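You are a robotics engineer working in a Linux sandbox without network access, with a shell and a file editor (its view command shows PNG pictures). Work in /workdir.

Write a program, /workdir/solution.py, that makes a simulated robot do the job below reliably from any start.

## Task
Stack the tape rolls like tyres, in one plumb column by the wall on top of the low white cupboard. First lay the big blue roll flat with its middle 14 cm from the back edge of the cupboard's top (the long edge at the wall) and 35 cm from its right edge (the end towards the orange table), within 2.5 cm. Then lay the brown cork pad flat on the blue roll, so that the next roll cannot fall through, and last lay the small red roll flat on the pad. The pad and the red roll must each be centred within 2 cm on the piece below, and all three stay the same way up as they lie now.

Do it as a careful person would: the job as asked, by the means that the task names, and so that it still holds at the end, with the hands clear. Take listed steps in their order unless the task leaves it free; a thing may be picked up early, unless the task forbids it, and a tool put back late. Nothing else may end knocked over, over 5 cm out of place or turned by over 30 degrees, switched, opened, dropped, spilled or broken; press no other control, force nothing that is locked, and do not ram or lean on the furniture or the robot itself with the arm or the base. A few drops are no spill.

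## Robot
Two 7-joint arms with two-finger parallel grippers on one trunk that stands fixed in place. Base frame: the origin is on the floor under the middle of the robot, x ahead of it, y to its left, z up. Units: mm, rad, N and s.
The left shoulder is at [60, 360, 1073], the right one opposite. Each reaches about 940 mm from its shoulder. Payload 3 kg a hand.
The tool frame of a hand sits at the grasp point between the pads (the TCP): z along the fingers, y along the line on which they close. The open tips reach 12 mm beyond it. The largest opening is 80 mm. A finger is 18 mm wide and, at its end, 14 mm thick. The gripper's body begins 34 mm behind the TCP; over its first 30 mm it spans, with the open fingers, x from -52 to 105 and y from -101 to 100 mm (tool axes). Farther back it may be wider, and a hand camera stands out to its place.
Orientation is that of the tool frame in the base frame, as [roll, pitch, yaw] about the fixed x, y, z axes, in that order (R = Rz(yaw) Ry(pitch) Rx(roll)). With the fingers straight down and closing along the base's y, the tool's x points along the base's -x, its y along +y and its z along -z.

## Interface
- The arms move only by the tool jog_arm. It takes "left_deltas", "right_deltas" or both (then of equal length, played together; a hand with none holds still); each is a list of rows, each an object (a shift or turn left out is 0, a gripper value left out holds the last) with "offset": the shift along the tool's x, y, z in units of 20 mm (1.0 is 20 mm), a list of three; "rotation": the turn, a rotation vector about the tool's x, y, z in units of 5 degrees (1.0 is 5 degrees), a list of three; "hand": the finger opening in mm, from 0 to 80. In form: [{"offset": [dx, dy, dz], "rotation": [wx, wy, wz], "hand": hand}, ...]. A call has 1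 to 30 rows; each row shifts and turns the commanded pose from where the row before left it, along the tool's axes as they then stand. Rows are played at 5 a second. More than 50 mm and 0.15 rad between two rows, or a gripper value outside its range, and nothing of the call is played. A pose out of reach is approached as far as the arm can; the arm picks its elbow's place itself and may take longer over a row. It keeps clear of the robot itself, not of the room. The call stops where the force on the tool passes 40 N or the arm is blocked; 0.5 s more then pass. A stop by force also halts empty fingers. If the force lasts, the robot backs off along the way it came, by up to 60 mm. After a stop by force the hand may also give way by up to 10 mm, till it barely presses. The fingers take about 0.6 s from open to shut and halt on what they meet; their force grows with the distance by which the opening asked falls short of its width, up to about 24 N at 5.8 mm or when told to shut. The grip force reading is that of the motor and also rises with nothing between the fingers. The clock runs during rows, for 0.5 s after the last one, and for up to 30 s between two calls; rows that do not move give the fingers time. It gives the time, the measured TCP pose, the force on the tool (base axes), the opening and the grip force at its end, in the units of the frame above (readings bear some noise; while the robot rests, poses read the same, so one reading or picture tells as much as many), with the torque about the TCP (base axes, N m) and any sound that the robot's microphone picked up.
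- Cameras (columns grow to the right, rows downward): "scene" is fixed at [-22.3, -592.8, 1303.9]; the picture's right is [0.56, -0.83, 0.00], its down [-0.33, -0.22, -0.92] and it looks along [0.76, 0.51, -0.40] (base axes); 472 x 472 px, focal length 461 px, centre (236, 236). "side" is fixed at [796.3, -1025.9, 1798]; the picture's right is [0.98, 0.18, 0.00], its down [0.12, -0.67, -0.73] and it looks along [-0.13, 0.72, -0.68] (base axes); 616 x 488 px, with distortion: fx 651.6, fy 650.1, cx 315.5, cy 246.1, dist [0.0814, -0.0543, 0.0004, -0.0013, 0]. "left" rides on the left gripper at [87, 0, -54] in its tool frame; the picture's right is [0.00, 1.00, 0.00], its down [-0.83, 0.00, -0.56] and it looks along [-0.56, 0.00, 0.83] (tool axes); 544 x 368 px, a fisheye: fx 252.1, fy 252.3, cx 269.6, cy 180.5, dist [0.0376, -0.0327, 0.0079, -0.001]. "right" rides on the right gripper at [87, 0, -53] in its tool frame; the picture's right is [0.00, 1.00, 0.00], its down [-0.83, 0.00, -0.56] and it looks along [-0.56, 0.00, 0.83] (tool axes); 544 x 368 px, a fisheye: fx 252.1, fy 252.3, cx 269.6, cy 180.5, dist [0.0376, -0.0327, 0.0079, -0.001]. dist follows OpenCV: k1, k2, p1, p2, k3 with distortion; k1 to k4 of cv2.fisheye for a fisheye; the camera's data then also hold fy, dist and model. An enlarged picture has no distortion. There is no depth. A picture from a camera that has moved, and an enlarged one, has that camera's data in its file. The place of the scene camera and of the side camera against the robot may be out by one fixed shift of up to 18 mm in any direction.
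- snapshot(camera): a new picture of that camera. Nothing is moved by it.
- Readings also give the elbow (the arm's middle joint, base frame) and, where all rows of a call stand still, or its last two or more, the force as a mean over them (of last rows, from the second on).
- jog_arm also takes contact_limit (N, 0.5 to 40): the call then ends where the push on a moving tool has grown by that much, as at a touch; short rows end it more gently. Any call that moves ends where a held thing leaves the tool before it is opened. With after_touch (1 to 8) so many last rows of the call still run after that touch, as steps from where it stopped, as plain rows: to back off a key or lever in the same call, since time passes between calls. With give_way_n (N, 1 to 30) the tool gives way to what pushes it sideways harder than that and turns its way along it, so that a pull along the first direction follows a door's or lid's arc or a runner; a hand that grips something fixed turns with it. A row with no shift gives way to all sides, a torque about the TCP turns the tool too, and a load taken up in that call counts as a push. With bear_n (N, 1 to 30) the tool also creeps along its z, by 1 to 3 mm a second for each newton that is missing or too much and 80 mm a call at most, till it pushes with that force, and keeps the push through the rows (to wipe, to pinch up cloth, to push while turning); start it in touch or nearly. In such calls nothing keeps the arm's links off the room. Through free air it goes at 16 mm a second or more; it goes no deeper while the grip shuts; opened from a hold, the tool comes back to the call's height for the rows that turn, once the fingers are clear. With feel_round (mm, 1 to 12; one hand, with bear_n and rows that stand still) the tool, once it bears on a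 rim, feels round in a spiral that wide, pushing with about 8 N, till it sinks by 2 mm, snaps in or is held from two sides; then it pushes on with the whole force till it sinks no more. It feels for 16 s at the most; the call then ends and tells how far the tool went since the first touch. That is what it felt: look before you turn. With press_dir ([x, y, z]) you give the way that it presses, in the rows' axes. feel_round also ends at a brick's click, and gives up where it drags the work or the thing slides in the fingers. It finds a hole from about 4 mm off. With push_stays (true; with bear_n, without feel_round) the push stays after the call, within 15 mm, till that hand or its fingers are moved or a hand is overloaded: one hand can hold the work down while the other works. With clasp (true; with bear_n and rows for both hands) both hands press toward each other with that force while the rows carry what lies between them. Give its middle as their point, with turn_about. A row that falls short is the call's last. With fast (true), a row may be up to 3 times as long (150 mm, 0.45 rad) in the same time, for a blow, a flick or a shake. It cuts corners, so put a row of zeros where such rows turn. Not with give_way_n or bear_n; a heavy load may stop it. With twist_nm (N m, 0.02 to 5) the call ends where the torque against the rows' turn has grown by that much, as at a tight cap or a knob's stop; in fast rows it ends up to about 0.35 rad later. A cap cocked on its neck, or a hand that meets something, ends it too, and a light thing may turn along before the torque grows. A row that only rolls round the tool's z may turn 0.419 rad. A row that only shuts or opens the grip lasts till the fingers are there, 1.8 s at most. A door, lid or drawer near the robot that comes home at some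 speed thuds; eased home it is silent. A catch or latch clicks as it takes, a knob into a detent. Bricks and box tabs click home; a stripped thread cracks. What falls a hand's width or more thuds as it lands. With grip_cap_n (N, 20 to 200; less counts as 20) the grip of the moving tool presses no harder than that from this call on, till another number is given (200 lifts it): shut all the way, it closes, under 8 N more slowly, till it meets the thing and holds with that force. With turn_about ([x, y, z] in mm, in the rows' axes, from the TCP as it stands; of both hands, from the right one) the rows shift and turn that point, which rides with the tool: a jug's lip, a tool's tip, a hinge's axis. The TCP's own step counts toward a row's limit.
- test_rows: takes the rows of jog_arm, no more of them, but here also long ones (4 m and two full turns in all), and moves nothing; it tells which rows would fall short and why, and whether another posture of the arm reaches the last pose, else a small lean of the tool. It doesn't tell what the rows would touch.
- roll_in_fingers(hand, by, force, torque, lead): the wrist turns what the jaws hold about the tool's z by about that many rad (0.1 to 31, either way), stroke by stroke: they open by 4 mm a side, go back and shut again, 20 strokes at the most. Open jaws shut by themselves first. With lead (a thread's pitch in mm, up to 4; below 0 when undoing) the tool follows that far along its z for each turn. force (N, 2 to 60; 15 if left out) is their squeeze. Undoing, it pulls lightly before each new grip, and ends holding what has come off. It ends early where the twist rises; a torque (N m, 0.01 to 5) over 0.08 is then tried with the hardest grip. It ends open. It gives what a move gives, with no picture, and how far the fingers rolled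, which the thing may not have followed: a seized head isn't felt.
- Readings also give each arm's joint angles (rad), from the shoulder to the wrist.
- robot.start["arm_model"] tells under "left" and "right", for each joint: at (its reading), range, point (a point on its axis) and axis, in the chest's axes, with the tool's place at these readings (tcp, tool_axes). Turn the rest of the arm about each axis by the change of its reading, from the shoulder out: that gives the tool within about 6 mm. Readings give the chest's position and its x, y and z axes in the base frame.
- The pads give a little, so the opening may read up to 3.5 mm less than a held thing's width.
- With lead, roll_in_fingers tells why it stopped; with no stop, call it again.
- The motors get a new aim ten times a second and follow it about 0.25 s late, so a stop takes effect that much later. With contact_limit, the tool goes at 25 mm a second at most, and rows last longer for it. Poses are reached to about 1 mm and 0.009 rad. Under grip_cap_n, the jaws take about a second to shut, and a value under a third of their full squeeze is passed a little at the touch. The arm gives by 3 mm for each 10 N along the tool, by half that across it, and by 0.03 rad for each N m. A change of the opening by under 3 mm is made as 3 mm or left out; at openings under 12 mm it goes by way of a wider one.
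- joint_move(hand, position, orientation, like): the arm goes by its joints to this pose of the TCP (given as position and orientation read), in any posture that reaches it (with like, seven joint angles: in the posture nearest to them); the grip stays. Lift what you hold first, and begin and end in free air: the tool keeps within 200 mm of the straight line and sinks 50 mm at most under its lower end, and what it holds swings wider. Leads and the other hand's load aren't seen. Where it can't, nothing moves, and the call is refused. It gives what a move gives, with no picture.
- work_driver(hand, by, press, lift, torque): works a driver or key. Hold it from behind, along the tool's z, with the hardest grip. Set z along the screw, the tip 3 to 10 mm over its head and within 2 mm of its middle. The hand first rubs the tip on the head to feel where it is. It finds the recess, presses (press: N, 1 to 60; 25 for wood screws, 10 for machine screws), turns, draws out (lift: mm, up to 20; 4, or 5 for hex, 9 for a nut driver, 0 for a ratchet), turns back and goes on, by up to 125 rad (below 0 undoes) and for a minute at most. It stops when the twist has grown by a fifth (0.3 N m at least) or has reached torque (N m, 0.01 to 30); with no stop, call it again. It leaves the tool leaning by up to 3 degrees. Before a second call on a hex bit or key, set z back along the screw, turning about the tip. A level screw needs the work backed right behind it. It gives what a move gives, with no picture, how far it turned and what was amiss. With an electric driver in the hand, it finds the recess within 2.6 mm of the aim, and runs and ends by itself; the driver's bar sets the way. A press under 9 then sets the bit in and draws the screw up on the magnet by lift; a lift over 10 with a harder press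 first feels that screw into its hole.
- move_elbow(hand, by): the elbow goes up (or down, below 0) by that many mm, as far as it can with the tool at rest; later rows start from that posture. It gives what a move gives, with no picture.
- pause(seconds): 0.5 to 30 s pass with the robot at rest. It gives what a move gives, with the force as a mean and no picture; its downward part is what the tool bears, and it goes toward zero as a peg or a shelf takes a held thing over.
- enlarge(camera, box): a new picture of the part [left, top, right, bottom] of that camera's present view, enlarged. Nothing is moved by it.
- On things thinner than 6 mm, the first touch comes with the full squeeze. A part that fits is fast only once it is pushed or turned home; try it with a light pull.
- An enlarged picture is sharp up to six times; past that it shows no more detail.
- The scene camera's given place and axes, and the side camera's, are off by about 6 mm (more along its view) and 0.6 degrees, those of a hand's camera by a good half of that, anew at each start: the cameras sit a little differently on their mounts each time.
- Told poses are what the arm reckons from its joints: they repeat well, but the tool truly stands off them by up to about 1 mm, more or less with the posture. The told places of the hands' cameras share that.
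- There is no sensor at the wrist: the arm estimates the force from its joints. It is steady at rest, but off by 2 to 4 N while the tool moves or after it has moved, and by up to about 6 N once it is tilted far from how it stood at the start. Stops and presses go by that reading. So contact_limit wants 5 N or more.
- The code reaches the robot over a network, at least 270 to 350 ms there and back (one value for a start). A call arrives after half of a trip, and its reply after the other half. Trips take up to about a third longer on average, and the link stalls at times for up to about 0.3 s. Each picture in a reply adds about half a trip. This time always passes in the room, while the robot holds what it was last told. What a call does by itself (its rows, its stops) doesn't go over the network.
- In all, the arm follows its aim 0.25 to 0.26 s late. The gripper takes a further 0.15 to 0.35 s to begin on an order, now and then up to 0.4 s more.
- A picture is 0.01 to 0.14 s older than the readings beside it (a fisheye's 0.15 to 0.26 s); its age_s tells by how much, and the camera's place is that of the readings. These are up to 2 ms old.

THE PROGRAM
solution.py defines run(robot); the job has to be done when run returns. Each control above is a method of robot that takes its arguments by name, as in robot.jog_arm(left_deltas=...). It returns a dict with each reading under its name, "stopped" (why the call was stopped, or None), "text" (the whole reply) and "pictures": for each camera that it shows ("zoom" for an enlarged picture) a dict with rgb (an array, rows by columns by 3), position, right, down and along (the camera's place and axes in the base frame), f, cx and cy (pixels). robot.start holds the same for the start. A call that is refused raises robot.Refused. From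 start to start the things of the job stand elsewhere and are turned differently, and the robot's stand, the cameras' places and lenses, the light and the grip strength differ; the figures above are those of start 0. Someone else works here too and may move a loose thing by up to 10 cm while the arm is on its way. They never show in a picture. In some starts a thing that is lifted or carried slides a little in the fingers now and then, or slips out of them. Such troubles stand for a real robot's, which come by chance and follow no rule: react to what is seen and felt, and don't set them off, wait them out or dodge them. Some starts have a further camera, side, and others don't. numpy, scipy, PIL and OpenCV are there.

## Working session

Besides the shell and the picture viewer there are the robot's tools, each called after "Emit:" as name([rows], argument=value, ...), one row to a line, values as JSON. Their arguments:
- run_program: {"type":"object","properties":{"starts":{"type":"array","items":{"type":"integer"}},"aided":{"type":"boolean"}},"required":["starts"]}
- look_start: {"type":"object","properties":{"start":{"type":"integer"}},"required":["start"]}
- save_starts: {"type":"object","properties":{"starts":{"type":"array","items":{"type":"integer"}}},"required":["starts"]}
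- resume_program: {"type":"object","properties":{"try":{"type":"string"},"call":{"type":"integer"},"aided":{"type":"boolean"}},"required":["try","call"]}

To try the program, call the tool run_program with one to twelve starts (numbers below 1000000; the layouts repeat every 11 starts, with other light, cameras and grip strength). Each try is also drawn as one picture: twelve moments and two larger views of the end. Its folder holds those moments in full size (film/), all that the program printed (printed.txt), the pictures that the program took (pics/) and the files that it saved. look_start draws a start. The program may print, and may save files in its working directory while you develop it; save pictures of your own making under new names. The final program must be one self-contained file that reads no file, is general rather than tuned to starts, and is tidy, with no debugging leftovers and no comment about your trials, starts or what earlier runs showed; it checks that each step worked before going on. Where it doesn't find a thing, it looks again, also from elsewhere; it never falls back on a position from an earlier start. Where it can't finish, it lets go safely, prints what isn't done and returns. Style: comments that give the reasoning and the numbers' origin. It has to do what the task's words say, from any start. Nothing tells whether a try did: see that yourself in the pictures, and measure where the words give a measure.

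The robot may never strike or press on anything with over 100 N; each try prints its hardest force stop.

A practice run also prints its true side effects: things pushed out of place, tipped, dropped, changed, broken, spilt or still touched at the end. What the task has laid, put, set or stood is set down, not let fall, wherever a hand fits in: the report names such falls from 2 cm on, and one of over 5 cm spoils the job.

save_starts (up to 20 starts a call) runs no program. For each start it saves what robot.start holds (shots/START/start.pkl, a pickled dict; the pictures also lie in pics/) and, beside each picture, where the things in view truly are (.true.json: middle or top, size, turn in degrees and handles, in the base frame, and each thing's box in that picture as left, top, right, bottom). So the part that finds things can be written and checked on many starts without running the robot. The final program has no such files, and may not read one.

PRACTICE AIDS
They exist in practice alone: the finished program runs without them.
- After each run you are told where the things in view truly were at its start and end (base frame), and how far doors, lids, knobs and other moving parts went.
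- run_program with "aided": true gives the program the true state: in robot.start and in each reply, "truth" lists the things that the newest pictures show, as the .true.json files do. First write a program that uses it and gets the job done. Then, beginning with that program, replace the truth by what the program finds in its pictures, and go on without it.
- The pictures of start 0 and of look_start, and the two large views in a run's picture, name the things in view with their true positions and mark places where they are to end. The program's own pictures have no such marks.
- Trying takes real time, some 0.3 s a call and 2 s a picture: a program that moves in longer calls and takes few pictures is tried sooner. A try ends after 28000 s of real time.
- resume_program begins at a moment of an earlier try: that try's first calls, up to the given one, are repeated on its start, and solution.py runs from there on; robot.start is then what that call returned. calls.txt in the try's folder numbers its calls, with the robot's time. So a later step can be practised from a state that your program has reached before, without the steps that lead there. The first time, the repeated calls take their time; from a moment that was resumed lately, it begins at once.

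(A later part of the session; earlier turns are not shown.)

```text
truly, parts that move: top left parts cabinet drawer slides from 0 (shut) to 125 (open) mm: 0 at the start, 0 to 0 on the way, 0 at the end; second left parts cabinet drawer slides from 0 (shut) to 125 (open) mm: 0 at the start, 0 to 0 on the way, 0 at the end; third left parts cabinet drawer slides from 0 (shut) to 125 (open) mm: 0 at the start, 0 to 0 on the way, 0 at the end; top second parts cabinet drawer slides from 0 (shut) to 125 (open) mm: 0 at the start, 0 to 0 on the way, 0 at the end; second second parts cabinet drawer slides from 0 (shut) to 125 (open) mm: 0 at the start, 0 to 0 on the way, 0 at the end; bottom left parts cabinet drawer slides from 0 (shut) to 125 (open) mm: 0 at the start, 0 to 0 on the way, 0 at the end; third second parts cabinet drawer slides from 0 (shut) to 125 (open) mm: 0 at the start, 0 to 0 on the way, 0 at the end; bottom second parts cabinet drawer slides from 0 (shut) to 125 (open) mm: 0 at the start, 0 to 0 on the way, 0 at the end
43 N
      >> stops so far: 1
move right [ 422. -392.  860.] err [ 0.9  0.1 -0.1] [-0.0016  0.002   0.0002] stop None F [-1.4, 0.7, -0.3] w 79.9 0.1 t 18.4 [0.049, -0.073, -0.143, 2.84, -0.031, 0.377, -1.635]
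      >> hardest press of base, trunk or arm so far: 43 N
      >> stops so far: 1
  snap close masking tape [([375.0, -392.0, 812.0], -4.0, 0), ([389.0, -257.0, 809.0], -76.0, 0), ([362.0, -94.0, 809.0], -54.0, 0)]
move right [ 422. -392.  950.] err [-0.2  0.2  0.5] [-0.0006  0.002   0.0002] stop None F [-0.6, -0.3, -1.4] w 79.9 0.2 t 20.3 [0.033, -0.368, -0.131, 2.805, -0.077, 0.703, -1.602]
      >> hardest press of base, trunk or arm so far: 43 N
      >> stops so far: 1
move right [ 389. -257.  950.] err [ 0.4 -0.3  0.2] [-0.0056 -0.      0.0051] stop None F [-0.7, 0.0, -0.9] w 79.9 0.1 t 25.8 [-0.281, -0.517, 0.654, 2.845, 0.45, 0.766, 1.306]
      >> hardest press of base, trunk or arm so far: 43 N
      >> stops so far: 1
move right [ 389. -257.  860.] err [ 0.6 -0.2  0.7] [-0.0016  0.002   0.0001] stop None F [-1.9, -1.5, -0.5] w 79.9 0.2 t 27.2 [-0.412, -0.164, 0.798, 2.892, 0.326, 0.38, 1.401]
      >> hardest press of base, trunk or arm so far: 43 N
      >> stops so far: 1
  snap close cork pad [([375.0, -392.0, 812.0], -4.0, 0), ([389.0, -257.0, 809.0], -76.0, 0), ([362.0, -94.0, 809.0], -54.0, 0)]
move right [ 389. -257.  950.] err [0.1 0.1 0. ] [-0.0036  0.002   0.0001] stop None F [-1.3, 1.0, -0.4] w 79.9 0.1 t 29.1 [-0.276, -0.517, 0.651, 2.845, 0.447, 0.768, 1.306]
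      >> hardest press of base, trunk or arm so far: 43 N
      >> stops so far: 1
move right [362. -94. 950.] err [ 0.6 -0.3  0.5] [-0.0036 -0.      0.0006] stop None F [-0.3, 0.0, 0.0] w 79.9 0.1 t 32.2 [0.042, -0.309, 0.709, 2.679, 0.309, 0.721, 0.492]
      >> hardest press of base, trunk or arm so far: 43 N
      >> stops so far: 1
move right [362. -94. 860.] err [0.5 0.  0.8] [-0.0016 -0.      0.0006] stop None F [-2.8, 0.0, 0.3] w 79.9 0.1 t 33.7 [-0.079, 0.021, 0.791, 2.721, -0.035, 0.405, 0.745]
      >> hardest press of base, trunk or arm so far: 43 N
      >> stops so far: 1
  snap close insulating tape [([375.0, -392.0, 812.0], -4.0, 0), ([389.0, -257.0, 809.0], -76.0, 0), ([362.0, -94.0, 809.0], -54.0, 0)]
move right [362. -94. 950.] err [ 0.1 -0.4  0.1] [-0.0036 -0.002   0.0006] stop None F [-1.6, 0.2, -1.7] w 79.9 0.1 t 35.6 [0.028, -0.314, 0.726, 2.681, 0.318, 0.721, 0.489]
      >> hardest press of base, trunk or arm so far: 43 N
      >> stops so far: 1

start 27: the program ran to its end; ended at 34 s after 21 calls; force stops 3, the hardest at 54 N; side effects: none; picture: runs/005_start27/film.png
truly, at the start (base frame, mm): masking tape middle [514.0, -139.0, 812.0], turned 1.0 degrees; cupboard top top [448.0, -60.0, 800.0], turned -90.0 degrees; cork pad middle [345.0, -64.0, 809.0], turned -114.0 degrees; insulating tape middle [450.0, 71.0, 809.0], turned 97.0 degrees; rubber stamp middle [548.0, -380.0, 839.0], turned -90.0 degrees; square plywood template middle [343.0, 235.0, 802.0], turned -97.0 degrees; second left parts cabinet drawer middle [551.0, -644.0, 935.0], slid to 0.0 (shut 0.0, open 125.0); third left parts cabinet drawer middle [551.0, -644.0, 862.0], slid to 0.0 (shut 0.0, open 125.0); bottom left parts cabinet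 drawer middle [551.0, -644.0, 789.0], slid to 0.0 (shut 0.0, open 125.0)
truly, at the end (base frame, mm): masking tape middle [514.0, -139.0, 812.0], turned 1.0 degrees; cupboard top top [448.0, -60.0, 800.0], turned -90.0 degrees; cork pad middle [345.0, -64.0, 809.0], turned -114.0 degrees; insulating tape middle [450.0, 71.0, 809.0], turned 97.0 degrees; square plywood template middle [343.0, 235.0, 802.0], turned -97.0 degrees
truly, parts that move: second left parts cabinet drawer slides from 0 (shut) to 125 (open) mm: 0 at the start, 0 to 0 on the way, 0 at the end; third left parts cabinet drawer slides from 0 (shut) to 125 (open) mm: 0 at the start, 0 to 0 on the way, 0 at the end; bottom left parts cabinet drawer slides from 0 (shut) to 125 (open) mm: 0 at the start, 0 to 0 on the way, 0 at the end; top left parts cabinet drawer slides from 0 (shut) to 125 (open) mm: 0 at the start, 0 to 0 on the way, 0 at the end
 2.265, -0.047, 0.712, -1.065]
      >> stops so far: 2, the hardest at 54 N
      >> stopped in row 3 (right hand): the force on the tool passed its limit at 40 N (the readings are from after the stop); the commanded pose is now the measured one
  snap close masking tape [([514.0, -139.0, 812.0], 1.0, 0), ([345.0, -64.0, 809.0], -114.0, 0), ([450.0, 71.0, 809.0], 97.0, 0)]
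move right [ 561. -139.  950.] err [-12.9  -5.8 -13.9] [-0.0327  0.0065  0.0313] stop stopped in row 1 (right hand): the force on the tool passed its limit at 44 N (the readings are from after the stop); the commanded pose is now the measured one F [-4.4, -1.1, -0.7] w 80.0 0.0 t 20.8 [0.297, 0.161, 0.117, 2.238, -0.014, 0.778, -1.115]
      >> stops so far: 3, the hardest at 54 N
      >> stopped in row 1 (right hand): the force on the tool passed its limit at 44 N (the readings are from after the stop); the commanded pose is now the measured one
move right [345. -64. 950.] err [ 0.6 -0.8  0.5] [0.0006 0.004  0.0003] stop None F [0.3, -1.8, 1.1] w 80.0 0.0 t 22.8 [0.489, -0.225, 0.325, 2.658, 0.108, 0.703, -0.429]
      >> stops so far: 3, the hardest at 54 N
move right [345. -64. 860.] err [-0.2 -0.7  0.4] [-0.0036  0.005  -0.0037] stop None F [-1.0, 0.7, 0.9] w 80.0 0.0 t 24.2 [0.459, 0.037, 0.339, 2.691, -0.026, 0.422, -0.335]
      >> stops so far: 3, the hardest at 54 N
  snap close cork pad [([514.0, -139.0, 812.0], 1.0, 0), ([345.0, -64.0, 809.0], -114.0, 0), ([450.0, 71.0, 809.0], 97.0, 0)]
move right [345. -64. 950.] err [ 0.  -0.8  0.7] [-0.0036  0.002  -0.0037] stop None F [3.8, 0.0, 0.4] w 80.0 0.1 t 26.1 [0.48, -0.227, 0.333, 2.658, 0.117, 0.705, -0.44]
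      >> stops so far: 3, the hardest at 54 N
move right [450.  71. 950.] err [-0.1 -0.8  0.3] [ 0.0004  0.007  -0.0066] stop None F [0.5, 2.0, 0.1] w 80.0 0.1 t 29.5 [0.497, 0.26, 0.347, 2.077, -0.113, 0.829, 0.904]
      >> stops so far: 3, the hardest at 54 N
move right [450.  71. 860.] err [-0.9 -0.7  0.1] [ 0.0016  0.007  -0.0066] stop None F [2.1, -0.1, 1.0] w 80.0 0.0 t 31.0 [0.532, 0.429, 0.302, 2.101, -0.199, 0.644, 0.962]
      >> stops so far: 3, the hardest at 54 N
  snap close insulating tape [([514.0, -139.0, 812.0], 1.0, 0), ([345.0, -64.0, 809.0], -114.0, 0), ([450.0, 71.0, 809.0], 97.0, 0)]
move right [450.  71. 950.] err [-0.2 -0.2 -0.7] [ 0.0016  0.007  -0.0066] stop None F [1.6, -0.6, -0.4] w 80.0 0.0 t 33.6 [0.501, 0.264, 0.344, 2.073, -0.113, 0.827, 0.906]
      >> stops so far: 3, the hardest at 54 N

start 28: the program ran to its end; ended at 35 s after 21 calls; force stops 0; side effects: none; picture: runs/005_start28/film.png
truly, at the start (base frame, mm): masking tape middle [400.0, -342.0, 812.0], turned 90.0 degrees; cupboard top top [498.0, -60.0, 800.0], turned -90.0 degrees; cork pad middle [436.0, -167.0, 809.0], turned 118.0 degrees; insulating tape middle [360.0, -55.0, 809.0], turned -72.0 degrees; rubber stamp middle [598.0, -380.0, 839.0], turned -90.0 degrees; top left parts cabinet drawer middle [601.0, -644.0, 1008.0], slid to 0.0 (shut 0.0, open 125.0); second left parts cabinet drawer middle [601.0, -644.0, 935.0], slid to 0.0 (shut 0.0, open 125.0); square plywood template middle [425.0, 174.0, 802.0], turned -97.0 degrees; third left parts cabinet drawer middle [601.0, -644.0, 862.0], slid to 0.0 (shut 0.0, open 125.0); bottom left parts cabinet drawer middle [601.0, -644.0, 789.0], slid to 0.0 (shut 0.0, open 125.0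); blue paper square middle [410.0, -690.0, 760.0], its own corners [[333.0, -598.0, 760.0], [318.0, -767.0, 761.0], [487.0, -782.0, 761.0], [502.0, -613.0, 760.0]], 100% lying open; top second parts cabinet drawer middle [601.0, -741.0, 1008.0], slid to 0.0 (shut 0.0, open 125.0); second second parts cabinet drawer middle [601.0, -741.0, 935.0], slid to 0.0 (shut 0.0, open 125.0); third second parts cabinet drawer middle [601.0, -741.0, 862.0], slid to 0.0 (shut 0.0, open 125.0); chequered paper square middle [205.0, -695.0, 760.0], its own corners [[114.0, -616.0, 761.0], [126.0, -786.0, 760.0], [296.0, -774.0, 760.0], [284.0, -604.0, 760.0]], 100% lying open; bottom second parts cabinet drawer middle [601.0, -741.0, 789.0], slid to 0.0 (shut 0.0, open 125.0)
truly, at the end (base frame, mm): masking tape middle [400.0, -342.0, 812.0], turned 90.0 degrees; cupboard top top [498.0, -60.0, 800.0], turned -90.0 degrees; cork pad middle [436.0, -167.0, 809.0], turned 118.0 degrees; insulating tape middle [360.0, -55.0, 809.0], turned -72.0 degrees; square plywood template middle [425.0, 174.0, 802.0], turned -97.0 degrees; rubber stamp middle [598.0, -380.0, 839.0], turned -90.0 degrees
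truly, parts that move: top left parts cabinet drawer slides from 0 (shut) to 125 (open) mm: 0 at the start, 0 to 0 on the way, 0 at the end; second left parts cabinet drawer slides from 0 (shut) to 125 (open) mm: 0 at the start, 0 to 0 on the way, 0 at the end; third left parts cabinet drawer slides from 0 (shut) to 125 (open) mm: 0 at the start, 0 to 0 on the way, 0 at the end; bottom left parts cabinet drawer slides from 0 (shut) to 125 (open) mm: 0 at the start, 0 to 0 on the way, 0 at the end; top second parts cabinet drawer slides from 0 (shut) to 125 (open) mm: 0 at the start, 0 to 0 on the way, 0 at the end; second second parts cabinet drawer slides from 0 (shut) to 125 (open) mm: 0 at the start, 0 to 0 on the way, 0 at the end; third second parts cabinet drawer slides from 0 (shut) to 125 (open) mm: 0 at the start, 0 to 0 on the way, 0 at the end; bottom second parts cabinet drawer slides from 0 (shut) to 125 (open) mm: 0 at the start, 0 to 0 on the way, 0 at the end
-0.0016] stop None F [-0.3, 0.2, -0.1] w 80.0 0.0 t 9.9 [-0.03, -0.175, 0.675, 1.997, 0.201, 1.41, 0.585]
  snap survey [([400.0, -342.0, 812.0], 90.0, 0), ([436.0, -167.0, 809.0], 118.0, 0), ([360.0, -55.0, 809.0], -72.0, 0)]
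move right [ 428. -310. 1150.] err [-0.5 -0.1 -0.6] [-0.0054  0.002  -0.0016] stop None F [2.6, 2.7, -0.2] w 80.0 0.0 t 12.7 [-0.183, -0.513, 0.253, 2.334, 0.133, 1.461, 0.002]
  snap survey [([400.0, -342.0, 812.0], 90.0, 0), ([436.0, -167.0, 809.0], 118.0, 0), ([360.0, -55.0, 809.0], -72.0, 0)]
move right [ 447. -342.  950.] err [ 0.1  0.  -0.7] [-0.0016  0.     -0.0038] stop None F [-0.4, 0.1, -0.1] w 80.0 0.1 t 16.6 [0.077, -0.281, -0.031, 2.731, -0.014, 0.695, -1.517]
move right [ 447. -342.  860.] err [0.4 0.2 0.5] [-0.0016 -0.      0.0002] stop None F [-0.6, 0.1, 1.3] w 80.0 0.1 t 18.1 [0.082, -0.017, -0.037, 2.766, -0.003, 0.394, -1.522]
  snap close masking tape [([400.0, -342.0, 812.0], 90.0, 0), ([436.0, -167.0, 809.0], 118.0, 0), ([360.0, -55.0, 809.0], -72.0, 0)]
move right [ 447. -342.  950.] err [0.1 0.  0.2] [-0.0004 -0.      0.0012] stop None F [0.0, 1.6, -1.1] w 80.0 0.0 t 20.3 [0.08, -0.286, -0.037, 2.733, -0.017, 0.695, -1.51]
move right [ 436. -167.  950.] err [ 0.2 -0.5 -0.2] [-0.0036 -0.      0.0035] stop None F [-0.9, 0.0, -0.3] w 80.0 0.2 t 25.4 [-0.143, -0.222, 0.635, 2.623, 0.201, 0.703, 1.412]
move right [ 436. -167.  860.] err [-0.5  0.6 -0.4] [-0.0016 -0.002  -0.0015] stop None F [0.7, 1.2, 1.7] w 80.0 0.0 t 26.8 [-0.199, 0.08, 0.654, 2.658, -0.122, 0.422, 1.644]
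  snap close cork pad [([400.0, -342.0, 812.0], 90.0, 0), ([436.0, -167.0, 809.0], 118.0, 0), ([360.0, -55.0, 809.0], -72.0, 0)]
move right [ 436. -167.  950.] err [-0.4 -0.2 -0.2] [-0.0036  0.     -0.0015] stop None F [0.1, 1.3, -1.1] w 80.0 0.1 t 28.8 [-0.154, -0.223, 0.646, 2.623, 0.208, 0.705, 1.403]
move right [360. -55. 950.] err [-0.1 -0.3  0. ] [ 0.0056 -0.     -0.0006] stop None F [0.9, -0.1, 0.3] w 80.0 0.1 t 31.4 [0.136, -0.206, 0.674, 2.602, 0.192, 0.714, 0.654]
move right [360. -55. 860.] err [-0.6  0.6  0.6] [ 0.0006 -0.     -0.0036] stop None F [0.6, 0.8, 0.3] w 80.0 0.1 t 32.9 [0.084, 0.094, 0.688, 2.639, -0.145, 0.435, 0.897]
  snap close insulating tape [([400.0, -342.0, 812.0], 90.0, 0), ([436.0, -167.0, 809.0], 118.0, 0), ([360.0, -55.0, 809.0], -72.0, 0)]
move right [360. -55. 950.] err [-0.7 -0.4 -0.4] [-0.0016 -0.002  -0.0016] stop None F [1.5, 0.6, -0.5] w 80.0 0.0 t 34.9 [0.12, -0.213, 0.691, 2.608, 0.209, 0.707, 0.639]

start 29: the program ran to its end; ended at 37 s after 21 calls; force stops 0; side effects: none; picture: runs/005_start29/film.png
truly, at the start (base frame, mm): masking tape middle [477.0, -228.0, 812.0], turned -8.0 degrees; cupboard top top [448.0, -110.0, 800.0], turned -90.0 degrees; cork pad middle [370.0, -54.0, 809.0], turned 92.0 degrees; insulating tape middle [357.0, 44.0, 809.0], turned -21.0 degrees; rubber stamp middle [548.0, -430.0, 839.0], turned -90.0 degrees; top left parts cabinet drawer middle [551.0, -695.0, 1008.0], slid to 0.0 (shut 0.0, open 125.0); second left parts cabinet drawer middle [551.0, -695.0, 935.0], slid to 0.0 (shut 0.0, open 125.0); square plywood template middle [342.0, 185.0, 802.0], turned -97.0 degrees; third left parts cabinet drawer middle [551.0, -695.0, 862.0], slid to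 0.0 (shut 0.0, open 125.0); top second parts cabinet drawer middle [551.0, -792.0, 1008.0], slid to 0.0 (shut 0.0, open 125.0); second second parts cabinet drawer middle [551.0, -792.0, 935.0], slid to 0.0 (shut 0.0, open 125.0); bottom left parts cabinet drawer middle [551.0, -695.0, 789.0], slid to 0.0 (shut 0.0, open 125.0); third second parts cabinet drawer middle [551.0, -792.0, 862.0], slid to 0.0 (shut 0.0, open 125.0)
truly, at the end (base frame, mm): masking tape middle [527.0, -180.0, 812.0], turned -9.0 degrees; cupboard top top [448.0, -110.0, 800.0], turned -90.0 degrees; cork pad middle [370.0, -54.0, 809.0], turned 92.0 degrees; insulating tape middle [357.0, 44.0, 809.0], turned -21.0 degrees; square plywood template middle [342.0, 185.0, 802.0], turned -97.0 degrees
truly, parts that move: top left parts cabinet drawer slides from 0 (shut) to 125 (open) mm: 0 at the start, 0 to 0 on the way, 0 at the end; second left parts cabinet drawer slides from 0 (shut) to 125 (open) mm: 0 at the start, 0 to 0 on the way, 0 at the end; third left parts cabinet drawer slides from 0 (shut) to 125 (open) mm: 0 at the start, 0 to 0 on the way, 0 at the end; top second parts cabinet drawer slides from 0 (shut) to 125 (open) mm: 0 at the start, 0 to 0 on the way, 0 at the end; second second parts cabinet drawer slides from 0 (shut) to 125 (open) mm: 0 at the start, 0 to 0 on the way, 0 at the end; bottom left parts cabinet drawer slides from 0 (shut) to 125 (open) mm: 0 at the start, 0 to 0 on the way, 0 at the end; third second parts cabinet drawer slides from 0 (shut) to 125 (open) mm: 0 at the start, 0 to 0 on the way, 0 at the end; left cupboard door turns from 0 (shut) to 108 (open) degrees: 0 at the start, 0 to 0 on the way, 0 at the end
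]
move right [ 378. -360. 1150.] err [-0.2 -0.4  0.2] [-0.0056  0.     -0.0065] stop None F [0.6, 0.5, 0.1] w 79.9 0.1 t 13.0 [-0.11, -0.67, 0.08, 2.461, 0.049, 1.499, -0.063]
      >> stops so far: 1
  snap survey [([477.0, -228.0, 812.0], -8.0, 0), ([370.0, -54.0, 809.0], 92.0, 0), ([357.0, 44.0, 809.0], -21.0, 0)]
move right [ 524. -228.  950.] err [-0.8  0.3  1.1] [-0.0016 -0.002  -0.0038] stop None F [-1.0, -0.1, -0.2] w 79.9 0.1 t 17.0 [0.216, -0.016, 0.061, 2.431, 0.005, 0.728, -1.302]
      >> stops so far: 1
move right [ 524. -228.  860.] err [0.  0.7 1. ] [-0.0016 -0.003   0.0002] stop None F [-0.5, -1.1, -0.4] w 79.9 0.0 t 18.5 [0.215, 0.192, 0.061, 2.459, -0.017, 0.492, -1.281]
      >> stops so far: 1
  snap close masking tape [([527.0, -180.0, 812.0], -9.0, 0), ([370.0, -54.0, 809.0], 92.0, 0), ([357.0, 44.0, 809.0], -21.0, 0)]
move right [ 524. -228.  950.] err [-1.  -0.1 -0.1] [-0.0016 -0.003   0.0002] stop None F [-0.3, 1.0, -0.1] w 79.9 0.1 t 20.5 [0.206, -0.016, 0.072, 2.433, 0.007, 0.724, -1.299]
      >> stops so far: 1
move right [370. -54. 950.] err [-0.3 -0.8  0. ] [0.0036 0.002  0.0037] stop None F [-0.5, -1.1, 0.2] w 79.9 0.1 t 26.3 [-0.227, -0.265, 1.028, 2.573, 0.346, 0.74, 2.063]
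      >> stops so far: 1
move right [370. -54. 860.] err [-0.2 -0.6  0.1] [0.0036 0.     0.0017] stop None F [0.0, -0.4, 1.0] w 79.9 0.1 t 27.9 [-1.1, -0.278, 1.963, 2.588, 0.55, 0.513, 1.923]
      >> stops so far: 1
  snap close cork pad [([527.0, -180.0, 812.0], -9.0, 0), ([370.0, -54.0, 809.0], 92.0, 0), ([357.0, 44.0, 809.0], -21.0, 0)]
move right [370. -54. 950.] err [-0.9 -0.1  0.3] [ 0.0016  0.003  -0.0003] stop None F [-1.2, 0.0, -1.2] w 79.9 0.1 t 29.9 [-0.471, -0.454, 1.279, 2.552, 0.613, 0.827, 1.868]
      >> stops so far: 1
move right [357.  44. 950.] err [-0.8  0.3  0.3] [ 0.0016 -0.     -0.0036] stop None F [0.5, -0.1, 0.5] w 79.9 0.0 t 33.3 [-0.88, -0.15, 1.819, 2.361, 0.211, 0.756, 0.784]
      >> stops so far: 1
move right [357.  44. 860.] err [-0.7 -0.2 -0.1] [ 0.0016 -0.     -0.0004] stop None F [-1.9, 2.0, 0.0] w 79.9 0.1 t 34.8 [-1.199, -0.424, 2.185, 2.361, 0.616, 0.62, 0.506]
      >> stops so far: 1
  snap close insulating tape [([527.0, -180.0, 812.0], -9.0, 0), ([370.0, -54.0, 809.0], 92.0, 0), ([357.0, 44.0, 809.0], -21.0, 0)]
move right [357.  44. 950.] err [-0.9  1.   0. ] [-0.0016 -0.001  -0.0016] stop None F [-0.7, -0.1, -0.9] w 79.9 0.0 t 37.0 [-0.866, -0.159, 1.805, 2.365, 0.227, 0.75, 0.773]
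      >> stops so far: 1

start 30: the program ran to its end; ended at 37 s after 21 calls; force stops 0; side effects: none; picture: runs/005_start30/film.png
truly, at the start (base frame, mm): masking tape middle [346.0, -351.0, 812.0], turned -88.0 degrees; cupboard top top [448.0, -60.0, 800.0], turned -90.0 degrees; cork pad middle [519.0, -239.0, 809.0], turned -76.0 degrees; insulating tape middle [328.0, -148.0, 809.0], turned -131.0 degrees; top left parts cabinet drawer middle [551.0, -645.0, 1008.0], slid to 0.0 (shut 0.0, open 125.0); square plywood template middle [375.0, 130.0, 802.0], turned -97.0 degrees; rubber stamp middle [548.0, -380.0, 839.0], turned -90.0 degrees; second left parts cabinet drawer middle [551.0, -645.0, 935.0], slid to 0.0 (shut 0.0, open 125.0); third left parts cabinet drawer middle [551.0, -645.0, 862.0], slid to 0.0 (shut 0.0, open 125.0); top second parts cabinet drawer middle [551.0, -742.0, 1008.0], slid to 0.0 (shut 0.0, open 125.0); blue paper square middle [360.0, -690.0, 760.0], its own corners [[283.0, -598.0, 760.0], [268.0, -767.0, 761.0], [437.0, -782.0, 761.0], [452.0, -613.0, 760.0]], 100% lying open; second second parts cabinet drawer middle [551.0, -742.0, 935.0], slid to 0.0 (shut 0.0, open 125.0); bottom left parts cabinet drawer middle [551.0, -645.0, 789.0], slid to 0.0 (shut 0.0, open 125.0)
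truly, at the end (base frame, mm): masking tape middle [346.0, -351.0, 812.0], turned -88.0 degrees; cupboard top top [448.0, -60.0, 800.0], turned -90.0 degrees; cork pad middle [519.0, -239.0, 809.0], turned -76.0 degrees; insulating tape middle [328.0, -148.0, 809.0], turned -131.0 degrees; square plywood template middle [375.0, 130.0, 802.0], turned -97.0 degrees; rubber stamp middle [548.0, -380.0, 839.0], turned -90.0 degrees
truly, parts that move: top left parts cabinet drawer slides from 0 (shut) to 125 (open) mm: 0 at the start, 0 to 0 on the way, 0 at the end; second left parts cabinet drawer slides from 0 (shut) to 125 (open) mm: 0 at the start, 0 to 0 on the way, 0 at the end; third left parts cabinet drawer slides from 0 (shut) to 125 (open) mm: 0 at the start, 0 to 0 on the way, 0 at the end; top second parts cabinet drawer slides from 0 (shut) to 125 (open) mm: 0 at the start, 0 to 0 on the way, 0 at the end; second second parts cabinet drawer slides from 0 (shut) to 125 (open) mm: 0 at the start, 0 to 0 on the way, 0 at the end; bottom left parts cabinet drawer slides from 0 (shut) to 125 (open) mm: 0 at the start, 0 to 0 on the way, 0 at the end; third second parts cabinet drawer slides from 0 (shut) to 125 (open) mm: 0 at the start, 0 to 0 on the way, 0 at the end; bottom second parts cabinet drawer slides from 0 (shut) to 125 (open) mm: 0 at the start, 0 to 0 on the way, 0 at the end
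  0.0016] stop None F [2.6, 1.0, 1.6] w 80.0 0.1 t 11.3 [0.354, -0.271, 0.365, 2.121, 0.197, 1.396, 0.656]
  snap survey [([346.0, -351.0, 812.0], -88.0, 0), ([519.0, -239.0, 809.0], -76.0, 0), ([328.0, -148.0, 809.0], -131.0, 0)]
move right [ 378. -310. 1150.] err [0.1 0.5 0. ] [ 0.0017 -0.     -0.0004] stop None F [2.6, 3.6, 3.1] w 80.0 0.0 t 14.8 [0.195, -0.656, -0.038, 2.454, -0.002, 1.492, 0.166]
  snap survey [([346.0, -351.0, 812.0], -88.0, 0), ([519.0, -239.0, 809.0], -76.0, 0), ([328.0, -148.0, 809.0], -131.0, 0)]
move right [ 393. -351.  950.] err [-0.3  0.4  0.4] [ 0.0036  0.002  -0.0038] stop None F [3.4, 2.2, 2.3] w 80.0 0.1 t 18.7 [0.438, -0.517, -0.471, 2.887, -0.337, 0.75, -1.302]
move right [ 393. -351.  860.] err [0.2 0.4 0. ] [0.0016 0.001  0.0022] stop None F [2.0, 1.3, 1.6] w 80.0 0.0 t 20.1 [0.517, -0.173, -0.56, 2.93, -0.262, 0.367, -1.361]
  snap close masking tape [([346.0, -351.0, 812.0], -88.0, 0), ([519.0, -239.0, 809.0], -76.0, 0), ([328.0, -148.0, 809.0], -131.0, 0)]
move right [ 393. -351.  950.] err [-0.2  0.1  0.4] [0.0036 0.001  0.0022] stop None F [3.2, 1.5, 1.6] w 80.0 0.0 t 22.0 [0.454, -0.524, -0.49, 2.887, -0.353, 0.754, -1.286]
move right [ 519. -239.  950.] err [ 0.   0.7 -0.3] [-0.0036 -0.001   0.0031] stop None F [1.4, 0.7, 1.1] w 80.0 0.1 t 27.5 [0.267, -0.033, -0.009, 2.457, -0.003, 0.716, 1.592]
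move right [ 519. -239.  860.] err [0.1 0.8 0.8] [-0.0026 -0.002   0.0001] stop None F [1.3, 0.5, 2.7] w 80.0 0.1 t 28.9 [0.265, 0.175, -0.005, 2.489, -0.002, 0.476, 1.588]
  snap close cork pad [([346.0, -351.0, 812.0], -88.0, 0), ([519.0, -239.0, 809.0], -76.0, 0), ([328.0, -148.0, 809.0], -131.0, 0)]
move right [ 519. -239.  950.] err [0.2 0.8 0.1] [-0.0026 -0.002   0.0001] stop None F [3.3, 1.8, 1.4] w 80.0 0.0 t 30.8 [0.265, -0.035, -0.005, 2.459, -0.003, 0.714, 1.588]
move right [ 328. -148.  950.] err [-0.7  0.2 -0.3] [ 0.0036 -0.004  -0.0046] stop None F [1.6, 3.0, 2.8] w 80.0 0.1 t 33.8 [0.637, -0.438, 0.04, 2.871, 0.017, 0.709, 0.654]
move right [ 328. -148.  860.] err [-0.4  0.7  0. ] [0.0036 0.     0.0006] stop None F [1.1, 0.6, 2.2] w 80.0 0.1 t 35.2 [0.62, -0.129, 0.058, 2.908, 0.01, 0.365, 0.665]
  snap close insulating tape [([346.0, -351.0, 812.0], -88.0, 0), ([519.0, -239.0, 809.0], -76.0, 0), ([328.0, -148.0, 809.0], -131.0, 0)]
move right [ 328. -148.  950.] err [-0.4  0.5  0.4] [ 0.0016 -0.003  -0.0016] stop None F [2.0, 2.8, 3.7] w 80.0 0.0 t 37.0 [0.621, -0.442, 0.058, 2.869, 0.031, 0.712, 0.648]

start 31: the program ran to its end; ended at 33 s after 21 calls; force stops 0; side effects: none; picture: runs/005_start31/film.png
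truly, at the start (base frame, mm): masking tape middle [483.0, -464.0, 812.0], turned 89.0 degrees; cupboard top top [498.0, -110.0, 800.0], turned -90.0 degrees; cork pad middle [422.0, -317.0, 809.0], turned -108.0 degrees; insulating tape middle [408.0, -114.0, 809.0], turned -170.0 degrees; square plywood template middle [425.0, 23.0, 802.0], turned -97.0 degrees; top left parts cabinet drawer middle [601.0, -695.0, 1008.0], slid to 0.0 (shut 0.0, open 125.0); second left parts cabinet drawer middle [601.0, -695.0, 935.0], slid to 0.0 (shut 0.0, open 125.0); third left parts cabinet drawer middle [601.0, -695.0, 862.0], slid to 0.0 (shut 0.0, open 125.0); blue paper square middle [410.0, -740.0, 760.0], its own corners [[333.0, -648.0, 760.0], [318.0, -817.0, 761.0], [487.0, -832.0, 761.0], [502.0, -663.0, 760.0]], 100% lying open; top second parts cabinet drawer middle [601.0, -792.0, 1008.0], slid to 0.0 (shut 0.0, open 125.0); rubber stamp middle [598.0, -430.0, 839.0], turned -90.0 degrees; second second parts cabinet drawer middle [601.0, -792.0, 935.0], slid to 0.0 (shut 0.0, open 125.0); bottom left parts cabinet drawer middle [601.0, -695.0, 789.0], slid to 0.0 (shut 0.0, open 125.0); chequered paper square middle [205.0, -745.0, 760.0], its own corners [[114.0, -666.0, 761.0], [126.0, -836.0, 760.0], [296.0, -824.0, 760.0], [284.0, -654.0, 760.0]], 100% lying open; third second parts cabinet drawer middle [601.0, -792.0, 862.0], slid to 0.0 (shut 0.0, open 125.0); top third parts cabinet drawer middle [601.0, -889.0, 1008.0], slid to 0.0 (shut 0.0, open 125.0)
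truly, at the end (base frame, mm): masking tape middle [497.0, -381.0, 812.0], turned 89.0 degrees; cupboard top top [498.0, -110.0, 800.0], turned -90.0 degrees; cork pad middle [422.0, -317.0, 809.0], turned -108.0 degrees; insulating tape middle [408.0, -114.0, 809.0], turned -170.0 degrees; square plywood template middle [425.0, 23.0, 802.0], turned -97.0 degrees; rubber stamp middle [598.0, -430.0, 839.0], turned -90.0 degrees
truly, parts that move: top left parts cabinet drawer slides from 0 (shut) to 125 (open) mm: 0 at the start, 0 to 0 on the way, 0 at the end; second left parts cabinet drawer slides from 0 (shut) to 125 (open) mm: 0 at the start, 0 to 0 on the way, 0 at the end; third left parts cabinet drawer slides from 0 (shut) to 125 (open) mm: 0 at the start, 0 to 0 on the way, 0 at the end; top second parts cabinet drawer slides from 0 (shut) to 125 (open) mm: 0 at the start, 0 to 0 on the way, 0 at the end; second second parts cabinet drawer slides from 0 (shut) to 125 (open) mm: 0 at the start, 0 to 0 on the way, 0 at the end; bottom left parts cabinet drawer slides from 0 (shut) to 125 (open) mm: 0 at the start, 0 to 0 on the way, 0 at the end; third second parts cabinet drawer slides from 0 (shut) to 125 (open) mm: 0 at the start, 0 to 0 on the way, 0 at the end; top third parts cabinet drawer slides from 0 (shut) to 125 (open) mm: 0 at the start, 0 to 0 on the way, 0 at the end
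50.] err [-0.4 -0.2  0.5] [-0.0028  0.002  -0.0055] stop None F [0.0, -0.5, 2.5] w 80.1 0.0 t 13.7 [-0.552, -0.567, 0.447, 2.334, 0.209, 1.484, -0.225]
      >> stops so far: 1
  snap survey [([483.0, -464.0, 812.0], 89.0, 0), ([422.0, -317.0, 809.0], -108.0, 0), ([408.0, -114.0, 809.0], -170.0, 0)]
move right [ 530. -464.  950.] err [-0.2  0.1  0.4] [-0.0016 -0.      0.0002] stop None F [1.0, 1.0, -0.5] w 80.1 0.2 t 17.8 [-0.449, -0.017, 0.232, 2.433, 0.005, 0.726, -1.792]
      >> stops so far: 1
move right [ 530. -464.  860.] err [-0.2  0.9  0.2] [-0.0016 -0.      0.0002] stop None F [1.0, 0.2, 1.1] w 80.1 0.0 t 19.2 [-0.435, 0.194, 0.208, 2.464, -0.086, 0.49, -1.726]
      >> stops so far: 1
  snap close masking tape [([497.0, -381.0, 812.0], 89.0, 0), ([422.0, -317.0, 809.0], -108.0, 0), ([408.0, -114.0, 809.0], -170.0, 0)]
move right [ 530. -464.  950.] err [-0.2 -0.3 -0.2] [-0.0016 -0.      0.0002] stop None F [2.8, -0.6, 2.4] w 80.1 0.2 t 21.3 [-0.442, -0.017, 0.225, 2.435, 0.005, 0.724, -1.792]
      >> stops so far: 1
move right [ 422. -317.  950.] err [-0.6 -0.4  0.2] [0.0086 0.003  0.003 ] stop None F [1.0, -0.5, 0.6] w 80.1 0.1 t 23.1 [-0.29, -0.398, 0.449, 2.801, 0.25, 0.712, -1.314]
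      >> stops so far: 1
move right [ 422. -317.  860.] err [0.2 0.7 0. ] [0.0036 0.004  0.    ] stop None F [0.9, -0.2, 2.1] w 80.1 0.1 t 24.6 [-0.36, -0.08, 0.506, 2.84, 0.098, 0.372, -1.203]
      >> stops so far: 1
  snap close cork pad [([497.0, -381.0, 812.0], 89.0, 0), ([422.0, -317.0, 809.0], -108.0, 0), ([408.0, -114.0, 809.0], -170.0, 0)]
move right [ 422. -317.  950.] err [-0.3  0.3 -0.1] [0.0056 0.     0.    ] stop None F [2.0, -0.7, 1.8] w 80.1 0.1 t 26.6 [-0.3, -0.398, 0.459, 2.8, 0.262, 0.716, -1.326]
      >> stops so far: 1
move right [ 408. -114.  950.] err [ 0.  -0.3 -0.3] [0.0056 0.002  0.0056] stop None F [0.3, -1.0, 0.9] w 80.1 0.1 t 29.5 [-0.415, -0.323, 1.059, 2.594, 0.41, 0.757, 0.321]
      >> stops so far: 1
move right [ 408. -114.  860.] err [-0.6  0.7  0.3] [ 0.0056 -0.     -0.0016] stop None F [-0.3, 1.7, 2.1] w 80.1 0.2 t 31.1 [-0.574, 0.183, 1.127, 2.63, -0.382, 0.466, 0.892]
      >> stops so far: 1
  snap close insulating tape [([497.0, -381.0, 812.0], 89.0, 0), ([422.0, -317.0, 809.0], -108.0, 0), ([408.0, -114.0, 809.0], -170.0, 0)]
move right [ 408. -114.  950.] err [0.5 0.1 0.3] [ 0.0016 -0.002   0.0006] stop None F [1.7, -1.9, 0.2] w 80.1 0.0 t 33.2 [-0.401, -0.319, 1.047, 2.597, 0.407, 0.75, 0.316]
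      >> stops so far: 1

start 32: the program ran to its end; ended at 38 s after 21 calls; force stops 0; side effects: none; picture: runs/005_start32/film.png
truly, at the start (base frame, mm): masking tape middle [444.0, -246.0, 812.0], turned -20.0 degrees; cupboard top top [448.0, -60.0, 800.0], turned -90.0 degrees; cork pad middle [322.0, -240.0, 809.0], turned 95.0 degrees; insulating tape middle [372.0, -107.0, 809.0], turned -17.0 degrees; rubber stamp middle [548.0, -380.0, 839.0], turned -90.0 degrees; square plywood template middle [375.0, 111.0, 802.0], turned -97.0 degrees; top left parts cabinet drawer middle [551.0, -644.0, 1008.0], slid to 0.0 (shut 0.0, open 125.0); second left parts cabinet drawer middle [551.0, -644.0, 935.0], slid to 0.0 (shut 0.0, open 125.0); third left parts cabinet drawer middle [551.0, -644.0, 862.0], slid to 0.0 (shut 0.0, open 125.0); bottom left parts cabinet drawer middle [551.0, -644.0, 789.0], slid to 0.0 (shut 0.0, open 125.0); second second parts cabinet drawer middle [551.0, -741.0, 935.0], slid to 0.0 (shut 0.0, open 125.0); blue paper square middle [360.0, -690.0, 760.0], its own corners [[283.0, -598.0, 760.0], [268.0, -767.0, 761.0], [437.0, -782.0, 761.0], [452.0, -613.0, 760.0]], 100% lying open; third second parts cabinet drawer middle [551.0, -741.0, 862.0], slid to 0.0 (shut 0.0, open 125.0)
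truly, at the end (base frame, mm): masking tape middle [444.0, -246.0, 812.0], turned -20.0 degrees; cupboard top top [448.0, -60.0, 800.0], turned -90.0 degrees; cork pad middle [322.0, -240.0, 809.0], turned 95.0 degrees; insulating tape middle [372.0, -107.0, 809.0], turned -17.0 degrees; square plywood template middle [375.0, 111.0, 802.0], turned -97.0 degrees; rubber stamp middle [548.0, -380.0, 839.0], turned -90.0 degrees
truly, parts that move: top left parts cabinet drawer slides from 0 (shut) to 125 (open) mm: 0 at the start, 0 to 0 on the way, 0 at the end; second left parts cabinet drawer slides from 0 (shut) to 125 (open) mm: 0 at the start, 0 to 0 on the way, 0 at the end; third left parts cabinet drawer slides from 0 (shut) to 125 (open) mm: 0 at the start, 0 to 0 on the way, 0 at the end; bottom left parts cabinet drawer slides from 0 (shut) to 125 (open) mm: 0 at the start, 0 to 0 on the way, 0 at the end; second second parts cabinet drawer slides from 0 (shut) to 125 (open) mm: 0 at the start, 0 to 0 on the way, 0 at the end; third second parts cabinet drawer slides from 0 (shut) to 125 (open) mm: 0 at the start, 0 to 0 on the way, 0 at the end; right cupboard door turns from 0 (shut) to 108 (open) degrees: 0 at the start, 0 to 0 on the way, 0 at the end
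6] stop None F [-1.5, -2.9, 1.1] w 80.0 0.2 t 11.2 [0.115, -0.305, 0.574, 2.117, 0.262, 1.41, 0.599]
  snap survey [([444.0, -246.0, 812.0], -20.0, 0), ([322.0, -240.0, 809.0], 95.0, 0), ([372.0, -107.0, 809.0], -17.0, 0)]
move right [ 378. -310. 1150.] err [0.  0.4 0.1] [-0.0014  0.002  -0.0016] stop None F [-1.1, -2.6, 0.4] w 80.0 0.1 t 14.9 [-0.04, -0.661, 0.143, 2.45, 0.099, 1.499, 0.051]
  snap survey [([444.0, -246.0, 812.0], -20.0, 0), ([322.0, -240.0, 809.0], 95.0, 0), ([372.0, -107.0, 809.0], -17.0, 0)]
move right [ 491. -246.  950.] err [0.6 0.6 0.1] [ 0.0004 -0.003  -0.0038] stop None F [-1.6, -2.8, 0.5] w 80.0 0.0 t 18.9 [0.25, -0.112, 0.009, 2.55, 0.007, 0.703, -1.319]
move right [ 491. -246.  860.] err [-0.4  0.8  0.2] [ 0.0006 -0.003  -0.0018] stop None F [0.2, -3.8, 1.4] w 80.0 0.0 t 20.3 [0.246, 0.112, 0.012, 2.583, 0.002, 0.445, -1.314]
  snap close masking tape [([444.0, -246.0, 812.0], -20.0, 0), ([322.0, -240.0, 809.0], 95.0, 0), ([372.0, -107.0, 809.0], -17.0, 0)]
move right [ 491. -246.  950.] err [0.  0.6 0.8] [ 0.0016 -0.003  -0.0008] stop None F [-0.1, -0.9, -0.7] w 80.0 0.0 t 22.2 [0.243, -0.115, 0.017, 2.552, 0.009, 0.703, -1.318]
move right [ 322. -240.  950.] err [ 0.3  0.7 -0.2] [-0.0056  0.     -0.0039] stop None F [-0.9, -1.7, -0.1] w 80.0 0.1 t 27.9 [0.012, -0.723, 0.531, 3.005, 0.464, 0.838, 1.583]
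move right [ 322. -240.  860.] err [0.3 0.3 0.6] [-0.0006  0.     -0.0069] stop None F [0.2, -1.3, 1.4] w 80.0 0.1 t 29.4 [-0.239, -0.377, 0.901, 3.032, 0.717, 0.454, 1.436]
  snap close cork pad [([444.0, -246.0, 812.0], -20.0, 0), ([322.0, -240.0, 809.0], 95.0, 0), ([372.0, -107.0, 809.0], -17.0, 0)]
move right [ 322. -240.  950.] err [0.4 0.5 0.5] [-0.0016  0.001  -0.0049] stop None F [-0.1, -2.0, 1.8] w 80.0 0.1 t 31.3 [-0.143, -0.792, 0.712, 2.988, 0.63, 0.911, 1.461]
move right [ 372. -107.  950.] err [0.9 0.9 0.3] [-0.0006  0.002  -0.0036] stop None F [1.0, -3.4, 0.7] w 80.0 0.1 t 34.5 [-0.005, -0.307, 0.719, 2.676, 0.307, 0.724, 0.454]
move right [ 372. -107.  860.] err [-0.4  0.9  0.6] [-0.0006 -0.      0.0006] stop None F [0.7, -2.0, 0.5] w 80.0 0.0 t 36.0 [-0.126, 0.021, 0.801, 2.721, -0.035, 0.407, 0.707]
  snap close insulating tape [([444.0, -246.0, 812.0], -20.0, 0), ([322.0, -240.0, 809.0], 95.0, 0), ([372.0, -107.0, 809.0], -17.0, 0)]
move right [ 372. -107.  950.] err [-0.1  0.3  0.3] [-0.0036 -0.      0.0004] stop None F [-0.4, -3.0, -1.1] w 80.0 0.0 t 38.0 [-0.017, -0.316, 0.731, 2.679, 0.321, 0.724, 0.445]

start 5: the program ran to its end; ended at 34 s after 21 calls; force stops 3, the hardest at 40 N; side effects: none; picture: runs/005_start5/film.png
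truly, at the start (base frame, mm): masking tape middle [514.0, -139.0, 812.0], turned 1.0 degrees; cupboard top top [448.0, -60.0, 800.0], turned -90.0 degrees; cork pad middle [345.0, -64.0, 809.0], turned -114.0 degrees; insulating tape middle [450.0, 71.0, 809.0], turned 97.0 degrees; rubber stamp middle [548.0, -380.0, 839.0], turned -90.0 degrees; square plywood template middle [343.0, 235.0, 802.0], turned -97.0 degrees; top left parts cabinet drawer middle [551.0, -644.0, 1008.0], slid to 0.0 (shut 0.0, open 125.0); second left parts cabinet drawer middle [551.0, -644.0, 935.0], slid to 0.0 (shut 0.0, open 125.0); third left parts cabinet drawer middle [551.0, -644.0, 862.0], slid to 0.0 (shut 0.0, open 125.0)
truly, at the end (base frame, mm): masking tape middle [514.0, -139.0, 812.0], turned 1.0 degrees; cupboard top top [448.0, -60.0, 800.0], turned -90.0 degrees; cork pad middle [345.0, -64.0, 809.0], turned -114.0 degrees; insulating tape middle [450.0, 71.0, 809.0], turned 97.0 degrees; square plywood template middle [343.0, 235.0, 802.0], turned -97.0 degrees
truly, parts that move: top left parts cabinet drawer slides from 0 (shut) to 125 (open) mm: 0 at the start, 0 to 0 on the way, 0 at the end; second left parts cabinet drawer slides from 0 (shut) to 125 (open) mm: 0 at the start, 0 to 0 on the way, 0 at the end; third left parts cabinet drawer slides from 0 (shut) to 125 (open) mm: 0 at the start, 0 to 0 on the way, 0 at the end
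 2.255, -0.023, 0.777, -1.058]
      >> stops so far: 2, the hardest at 40 N
      >> stopped in row 2 (right hand): the force on the tool passed its limit at 40 N (the readings are from after the stop); the commanded pose is now the measured one
  snap close masking tape [([514.0, -139.0, 812.0], 1.0, 0), ([345.0, -64.0, 809.0], -114.0, 0), ([450.0, 71.0, 809.0], 97.0, 0)]
move right [ 561. -139.  950.] err [-11.9 -10.4   3.3] [0.0035 0.0031 0.0792] stop stopped in row 1 (right hand): the force on the tool passed its limit at 40 N (the readings are from after the stop); the commanded pose is now the measured one F [-1.1, -1.2, 0.9] w 79.9 0.1 t 21.5 [0.309, 0.112, 0.099, 2.258, -0.021, 0.771, -1.07]
      >> stops so far: 3, the hardest at 40 N
      >> stopped in row 1 (right hand): the force on the tool passed its limit at 40 N (the readings are from after the stop); the commanded pose is now the measured one
move right [345. -64. 950.] err [-0.5 -1.2  0.1] [-0.0036  0.002  -0.0017] stop None F [2.4, -0.9, 2.0] w 79.9 0.2 t 23.7 [0.497, -0.227, 0.316, 2.662, 0.113, 0.702, -0.435]
      >> stops so far: 3, the hardest at 40 N
move right [345. -64. 860.] err [-1.3 -1.2  0.4] [-0.0036  0.002  -0.0037] stop None F [2.6, -0.9, 3.1] w 79.9 0.1 t 25.2 [0.466, 0.033, 0.333, 2.697, -0.021, 0.417, -0.339]
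      >> stops so far: 3, the hardest at 40 N
  snap close cork pad [([514.0, -139.0, 812.0], 1.0, 0), ([345.0, -64.0, 809.0], -114.0, 0), ([450.0, 71.0, 809.0], 97.0, 0)]
move right [345. -64. 950.] err [ 0.3 -1.1  0.4] [-0.0036  0.     -0.0037] stop None F [-0.2, -2.1, -1.6] w 79.9 0.1 t 27.2 [0.487, -0.227, 0.326, 2.66, 0.117, 0.702, -0.44]
      >> stops so far: 3, the hardest at 40 N
move right [450.  71. 950.] err [-1.   0.  -0.9] [ 0.0016  0.003  -0.0016] stop None F [0.2, -0.7, -0.6] w 79.9 0.0 t 30.0 [0.506, 0.26, 0.34, 2.079, -0.117, 0.824, 0.915]
      >> stops so far: 3, the hardest at 40 N
move right [450.  71. 860.] err [-0.9 -0.6 -0.6] [ 0.0006  0.003  -0.0036] stop None F [0.4, 0.2, 0.1] w 79.9 0.0 t 31.4 [0.539, 0.428, 0.295, 2.105, -0.202, 0.637, 0.969]
      >> stops so far: 3, the hardest at 40 N
  snap close insulating tape [([514.0, -139.0, 812.0], 1.0, 0), ([345.0, -64.0, 809.0], -114.0, 0), ([450.0, 71.0, 809.0], 97.0, 0)]
move right [450.  71. 950.] err [-0.4 -0.7  0.2] [ 0.0006  0.001  -0.0036] stop None F [1.1, -1.3, -0.4] w 79.9 0.0 t 33.4 [0.508, 0.258, 0.339, 2.08, -0.113, 0.822, 0.909]
      >> stops so far: 3, the hardest at 40 N
```

```bash
cd /workdir; for s in 26 29 31; do echo == $s; cut -c1-330 runs/005_start$s/printed.txt | head -4; done; echo == 27; grep -m1 "stopped in" runs/005_start27/printed.txt | cut -c1-200;  grep -m1 "stop stopped" runs/005_start27/printed.txt | cut -c1-400;  grep -m1 "stop stopped" runs/005_start5/printed.txt | cut -c1-400; python3 - <<'E'
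import pickle
for s in (26,29,31):
    log=pickle.load(open(f'/workdir/runs/005_start{s}/log.pkl','rb'))
    print(s,log[0][1]['left_position'],log[0][1]['left_joint angles'],log[0][1]['left_elbow'],'->',log[1][1]['left_position'],log[1][1]['left_elbow'],log[1][1]['left_joint angles'])
E
```

```text
== 26
move left [ 330.  330. 1330.] err [ 38.2 -93.1 -78.5] [ 0.0036 -0.004   0.0036] stop stopped in row 12 (left hand): the arm was blocked (forearm on something outside); the commanded pose is now the measured one F [-0.2, 0.4, -0.7] w 79.9 0.0 t 3.7 [0.452, -0.698, -0.047, 2.248, -0.03, 1.587, 0.412]
      >> the left forearm leant on something, up to 50 N
      >> hardest press of base, trunk or arm so far: 43 N
      >> stops so far: 1
== 29
move left [ 330.  330. 1330.] err [ 21.2 -71.6 -63. ] [ 0.0016 -0.004   0.0016] stop stopped in row 8 (left hand): the arm was blocked (forearm on something outside); the commanded pose is now the measured one F [0.4, -1.3, 1.0] w 79.9 0.1 t 3.1 [0.398, -0.756, -0.038, 2.243, -0.026, 1.649, 0.367]
      >> the left forearm leant on something, up to 28 N
      >> stops so far: 1
      >> stopped in row 8 (left hand): the arm was blocked (forearm on something outside); the commanded pose is now the measured one
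== 31
move left [ 330.  330. 1330.] err [ 38.5 -94.4 -74.3] [ 0.0056 -0.005   0.0016] stop stopped in row 12 (left hand): the arm was blocked; the commanded pose is now the measured one F [0.3, -1.8, -0.5] w 80.1 0.0 t 3.7 [0.471, -0.695, -0.059, 2.236, -0.035, 1.593, 0.422]
      >> the left forearm leant on something, up to 28 N
      >> stops so far: 1
      >> stopped in row 12 (left hand): the arm was blocked; the commanded pose is now the measured one
== 27
move right [ 561. -139.  950.] err [-12.1  -8.4  10.2] [-0.0061  0.0138  0.0772] stop stopped in row 13 (right hand): the force on the tool passed its limit at 54 N (the readings are from after the st
move right [ 561. -139.  950.] err [-12.1  -8.4  10.2] [-0.0061  0.0138  0.0772] stop stopped in row 13 (right hand): the force on the tool passed its limit at 54 N (the readings are from after the stop); the commanded pose is now the measured one F [-2.4, -0.1, 0.1] w 80.0 0.0 t 17.8 [0.305, 0.108, 0.106, 2.239, -0.03, 0.806, -1.061]
move right [ 561. -139.  950.] err [-13.8 -12.2  14.9] [-0.0039  0.0068  0.0992] stop stopped in row 13 (right hand): the force on the tool passed its limit at 40 N (the readings are from after the stop); the commanded pose is now the measured one F [1.2, -0.1, -0.7] w 79.9 0.0 t 18.1 [0.309, 0.091, 0.098, 2.25, -0.019, 0.808, -1.052]
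26 [483.3, -43.0, 1022.6] [0.67, 0.157, 0.094, 1.998, -0.017, 0.988, 0.773] [157.0, 272.9, 1372.0] -> [368.2, 236.9, 1251.5] [-63.9, 425.1, 1368.1] [0.452, -0.698, -0.047, 2.248, -0.03, 1.587, 0.412]
29 [405.2, 64.7, 1102.0] [0.565, -0.307, 0.131, 2.318, 0.044, 1.129, 0.672] [39.0, 360.0, 1398.8] -> [351.2, 258.4, 1267.0] [-83.1, 424.0, 1360.0] [0.398, -0.756, -0.038, 2.243, -0.026, 1.649, 0.367]
31 [483.1, -45.1, 1037.3] [0.67, 0.145, 0.098, 1.976, -0.017, 1.023, 0.775] [154.0, 275.0, 1373.9] -> [368.5, 235.6, 1255.7] [-62.0, 427.0, 1368.9] [0.471, -0.695, -0.059, 2.236, -0.035, 1.593, 0.422]
```

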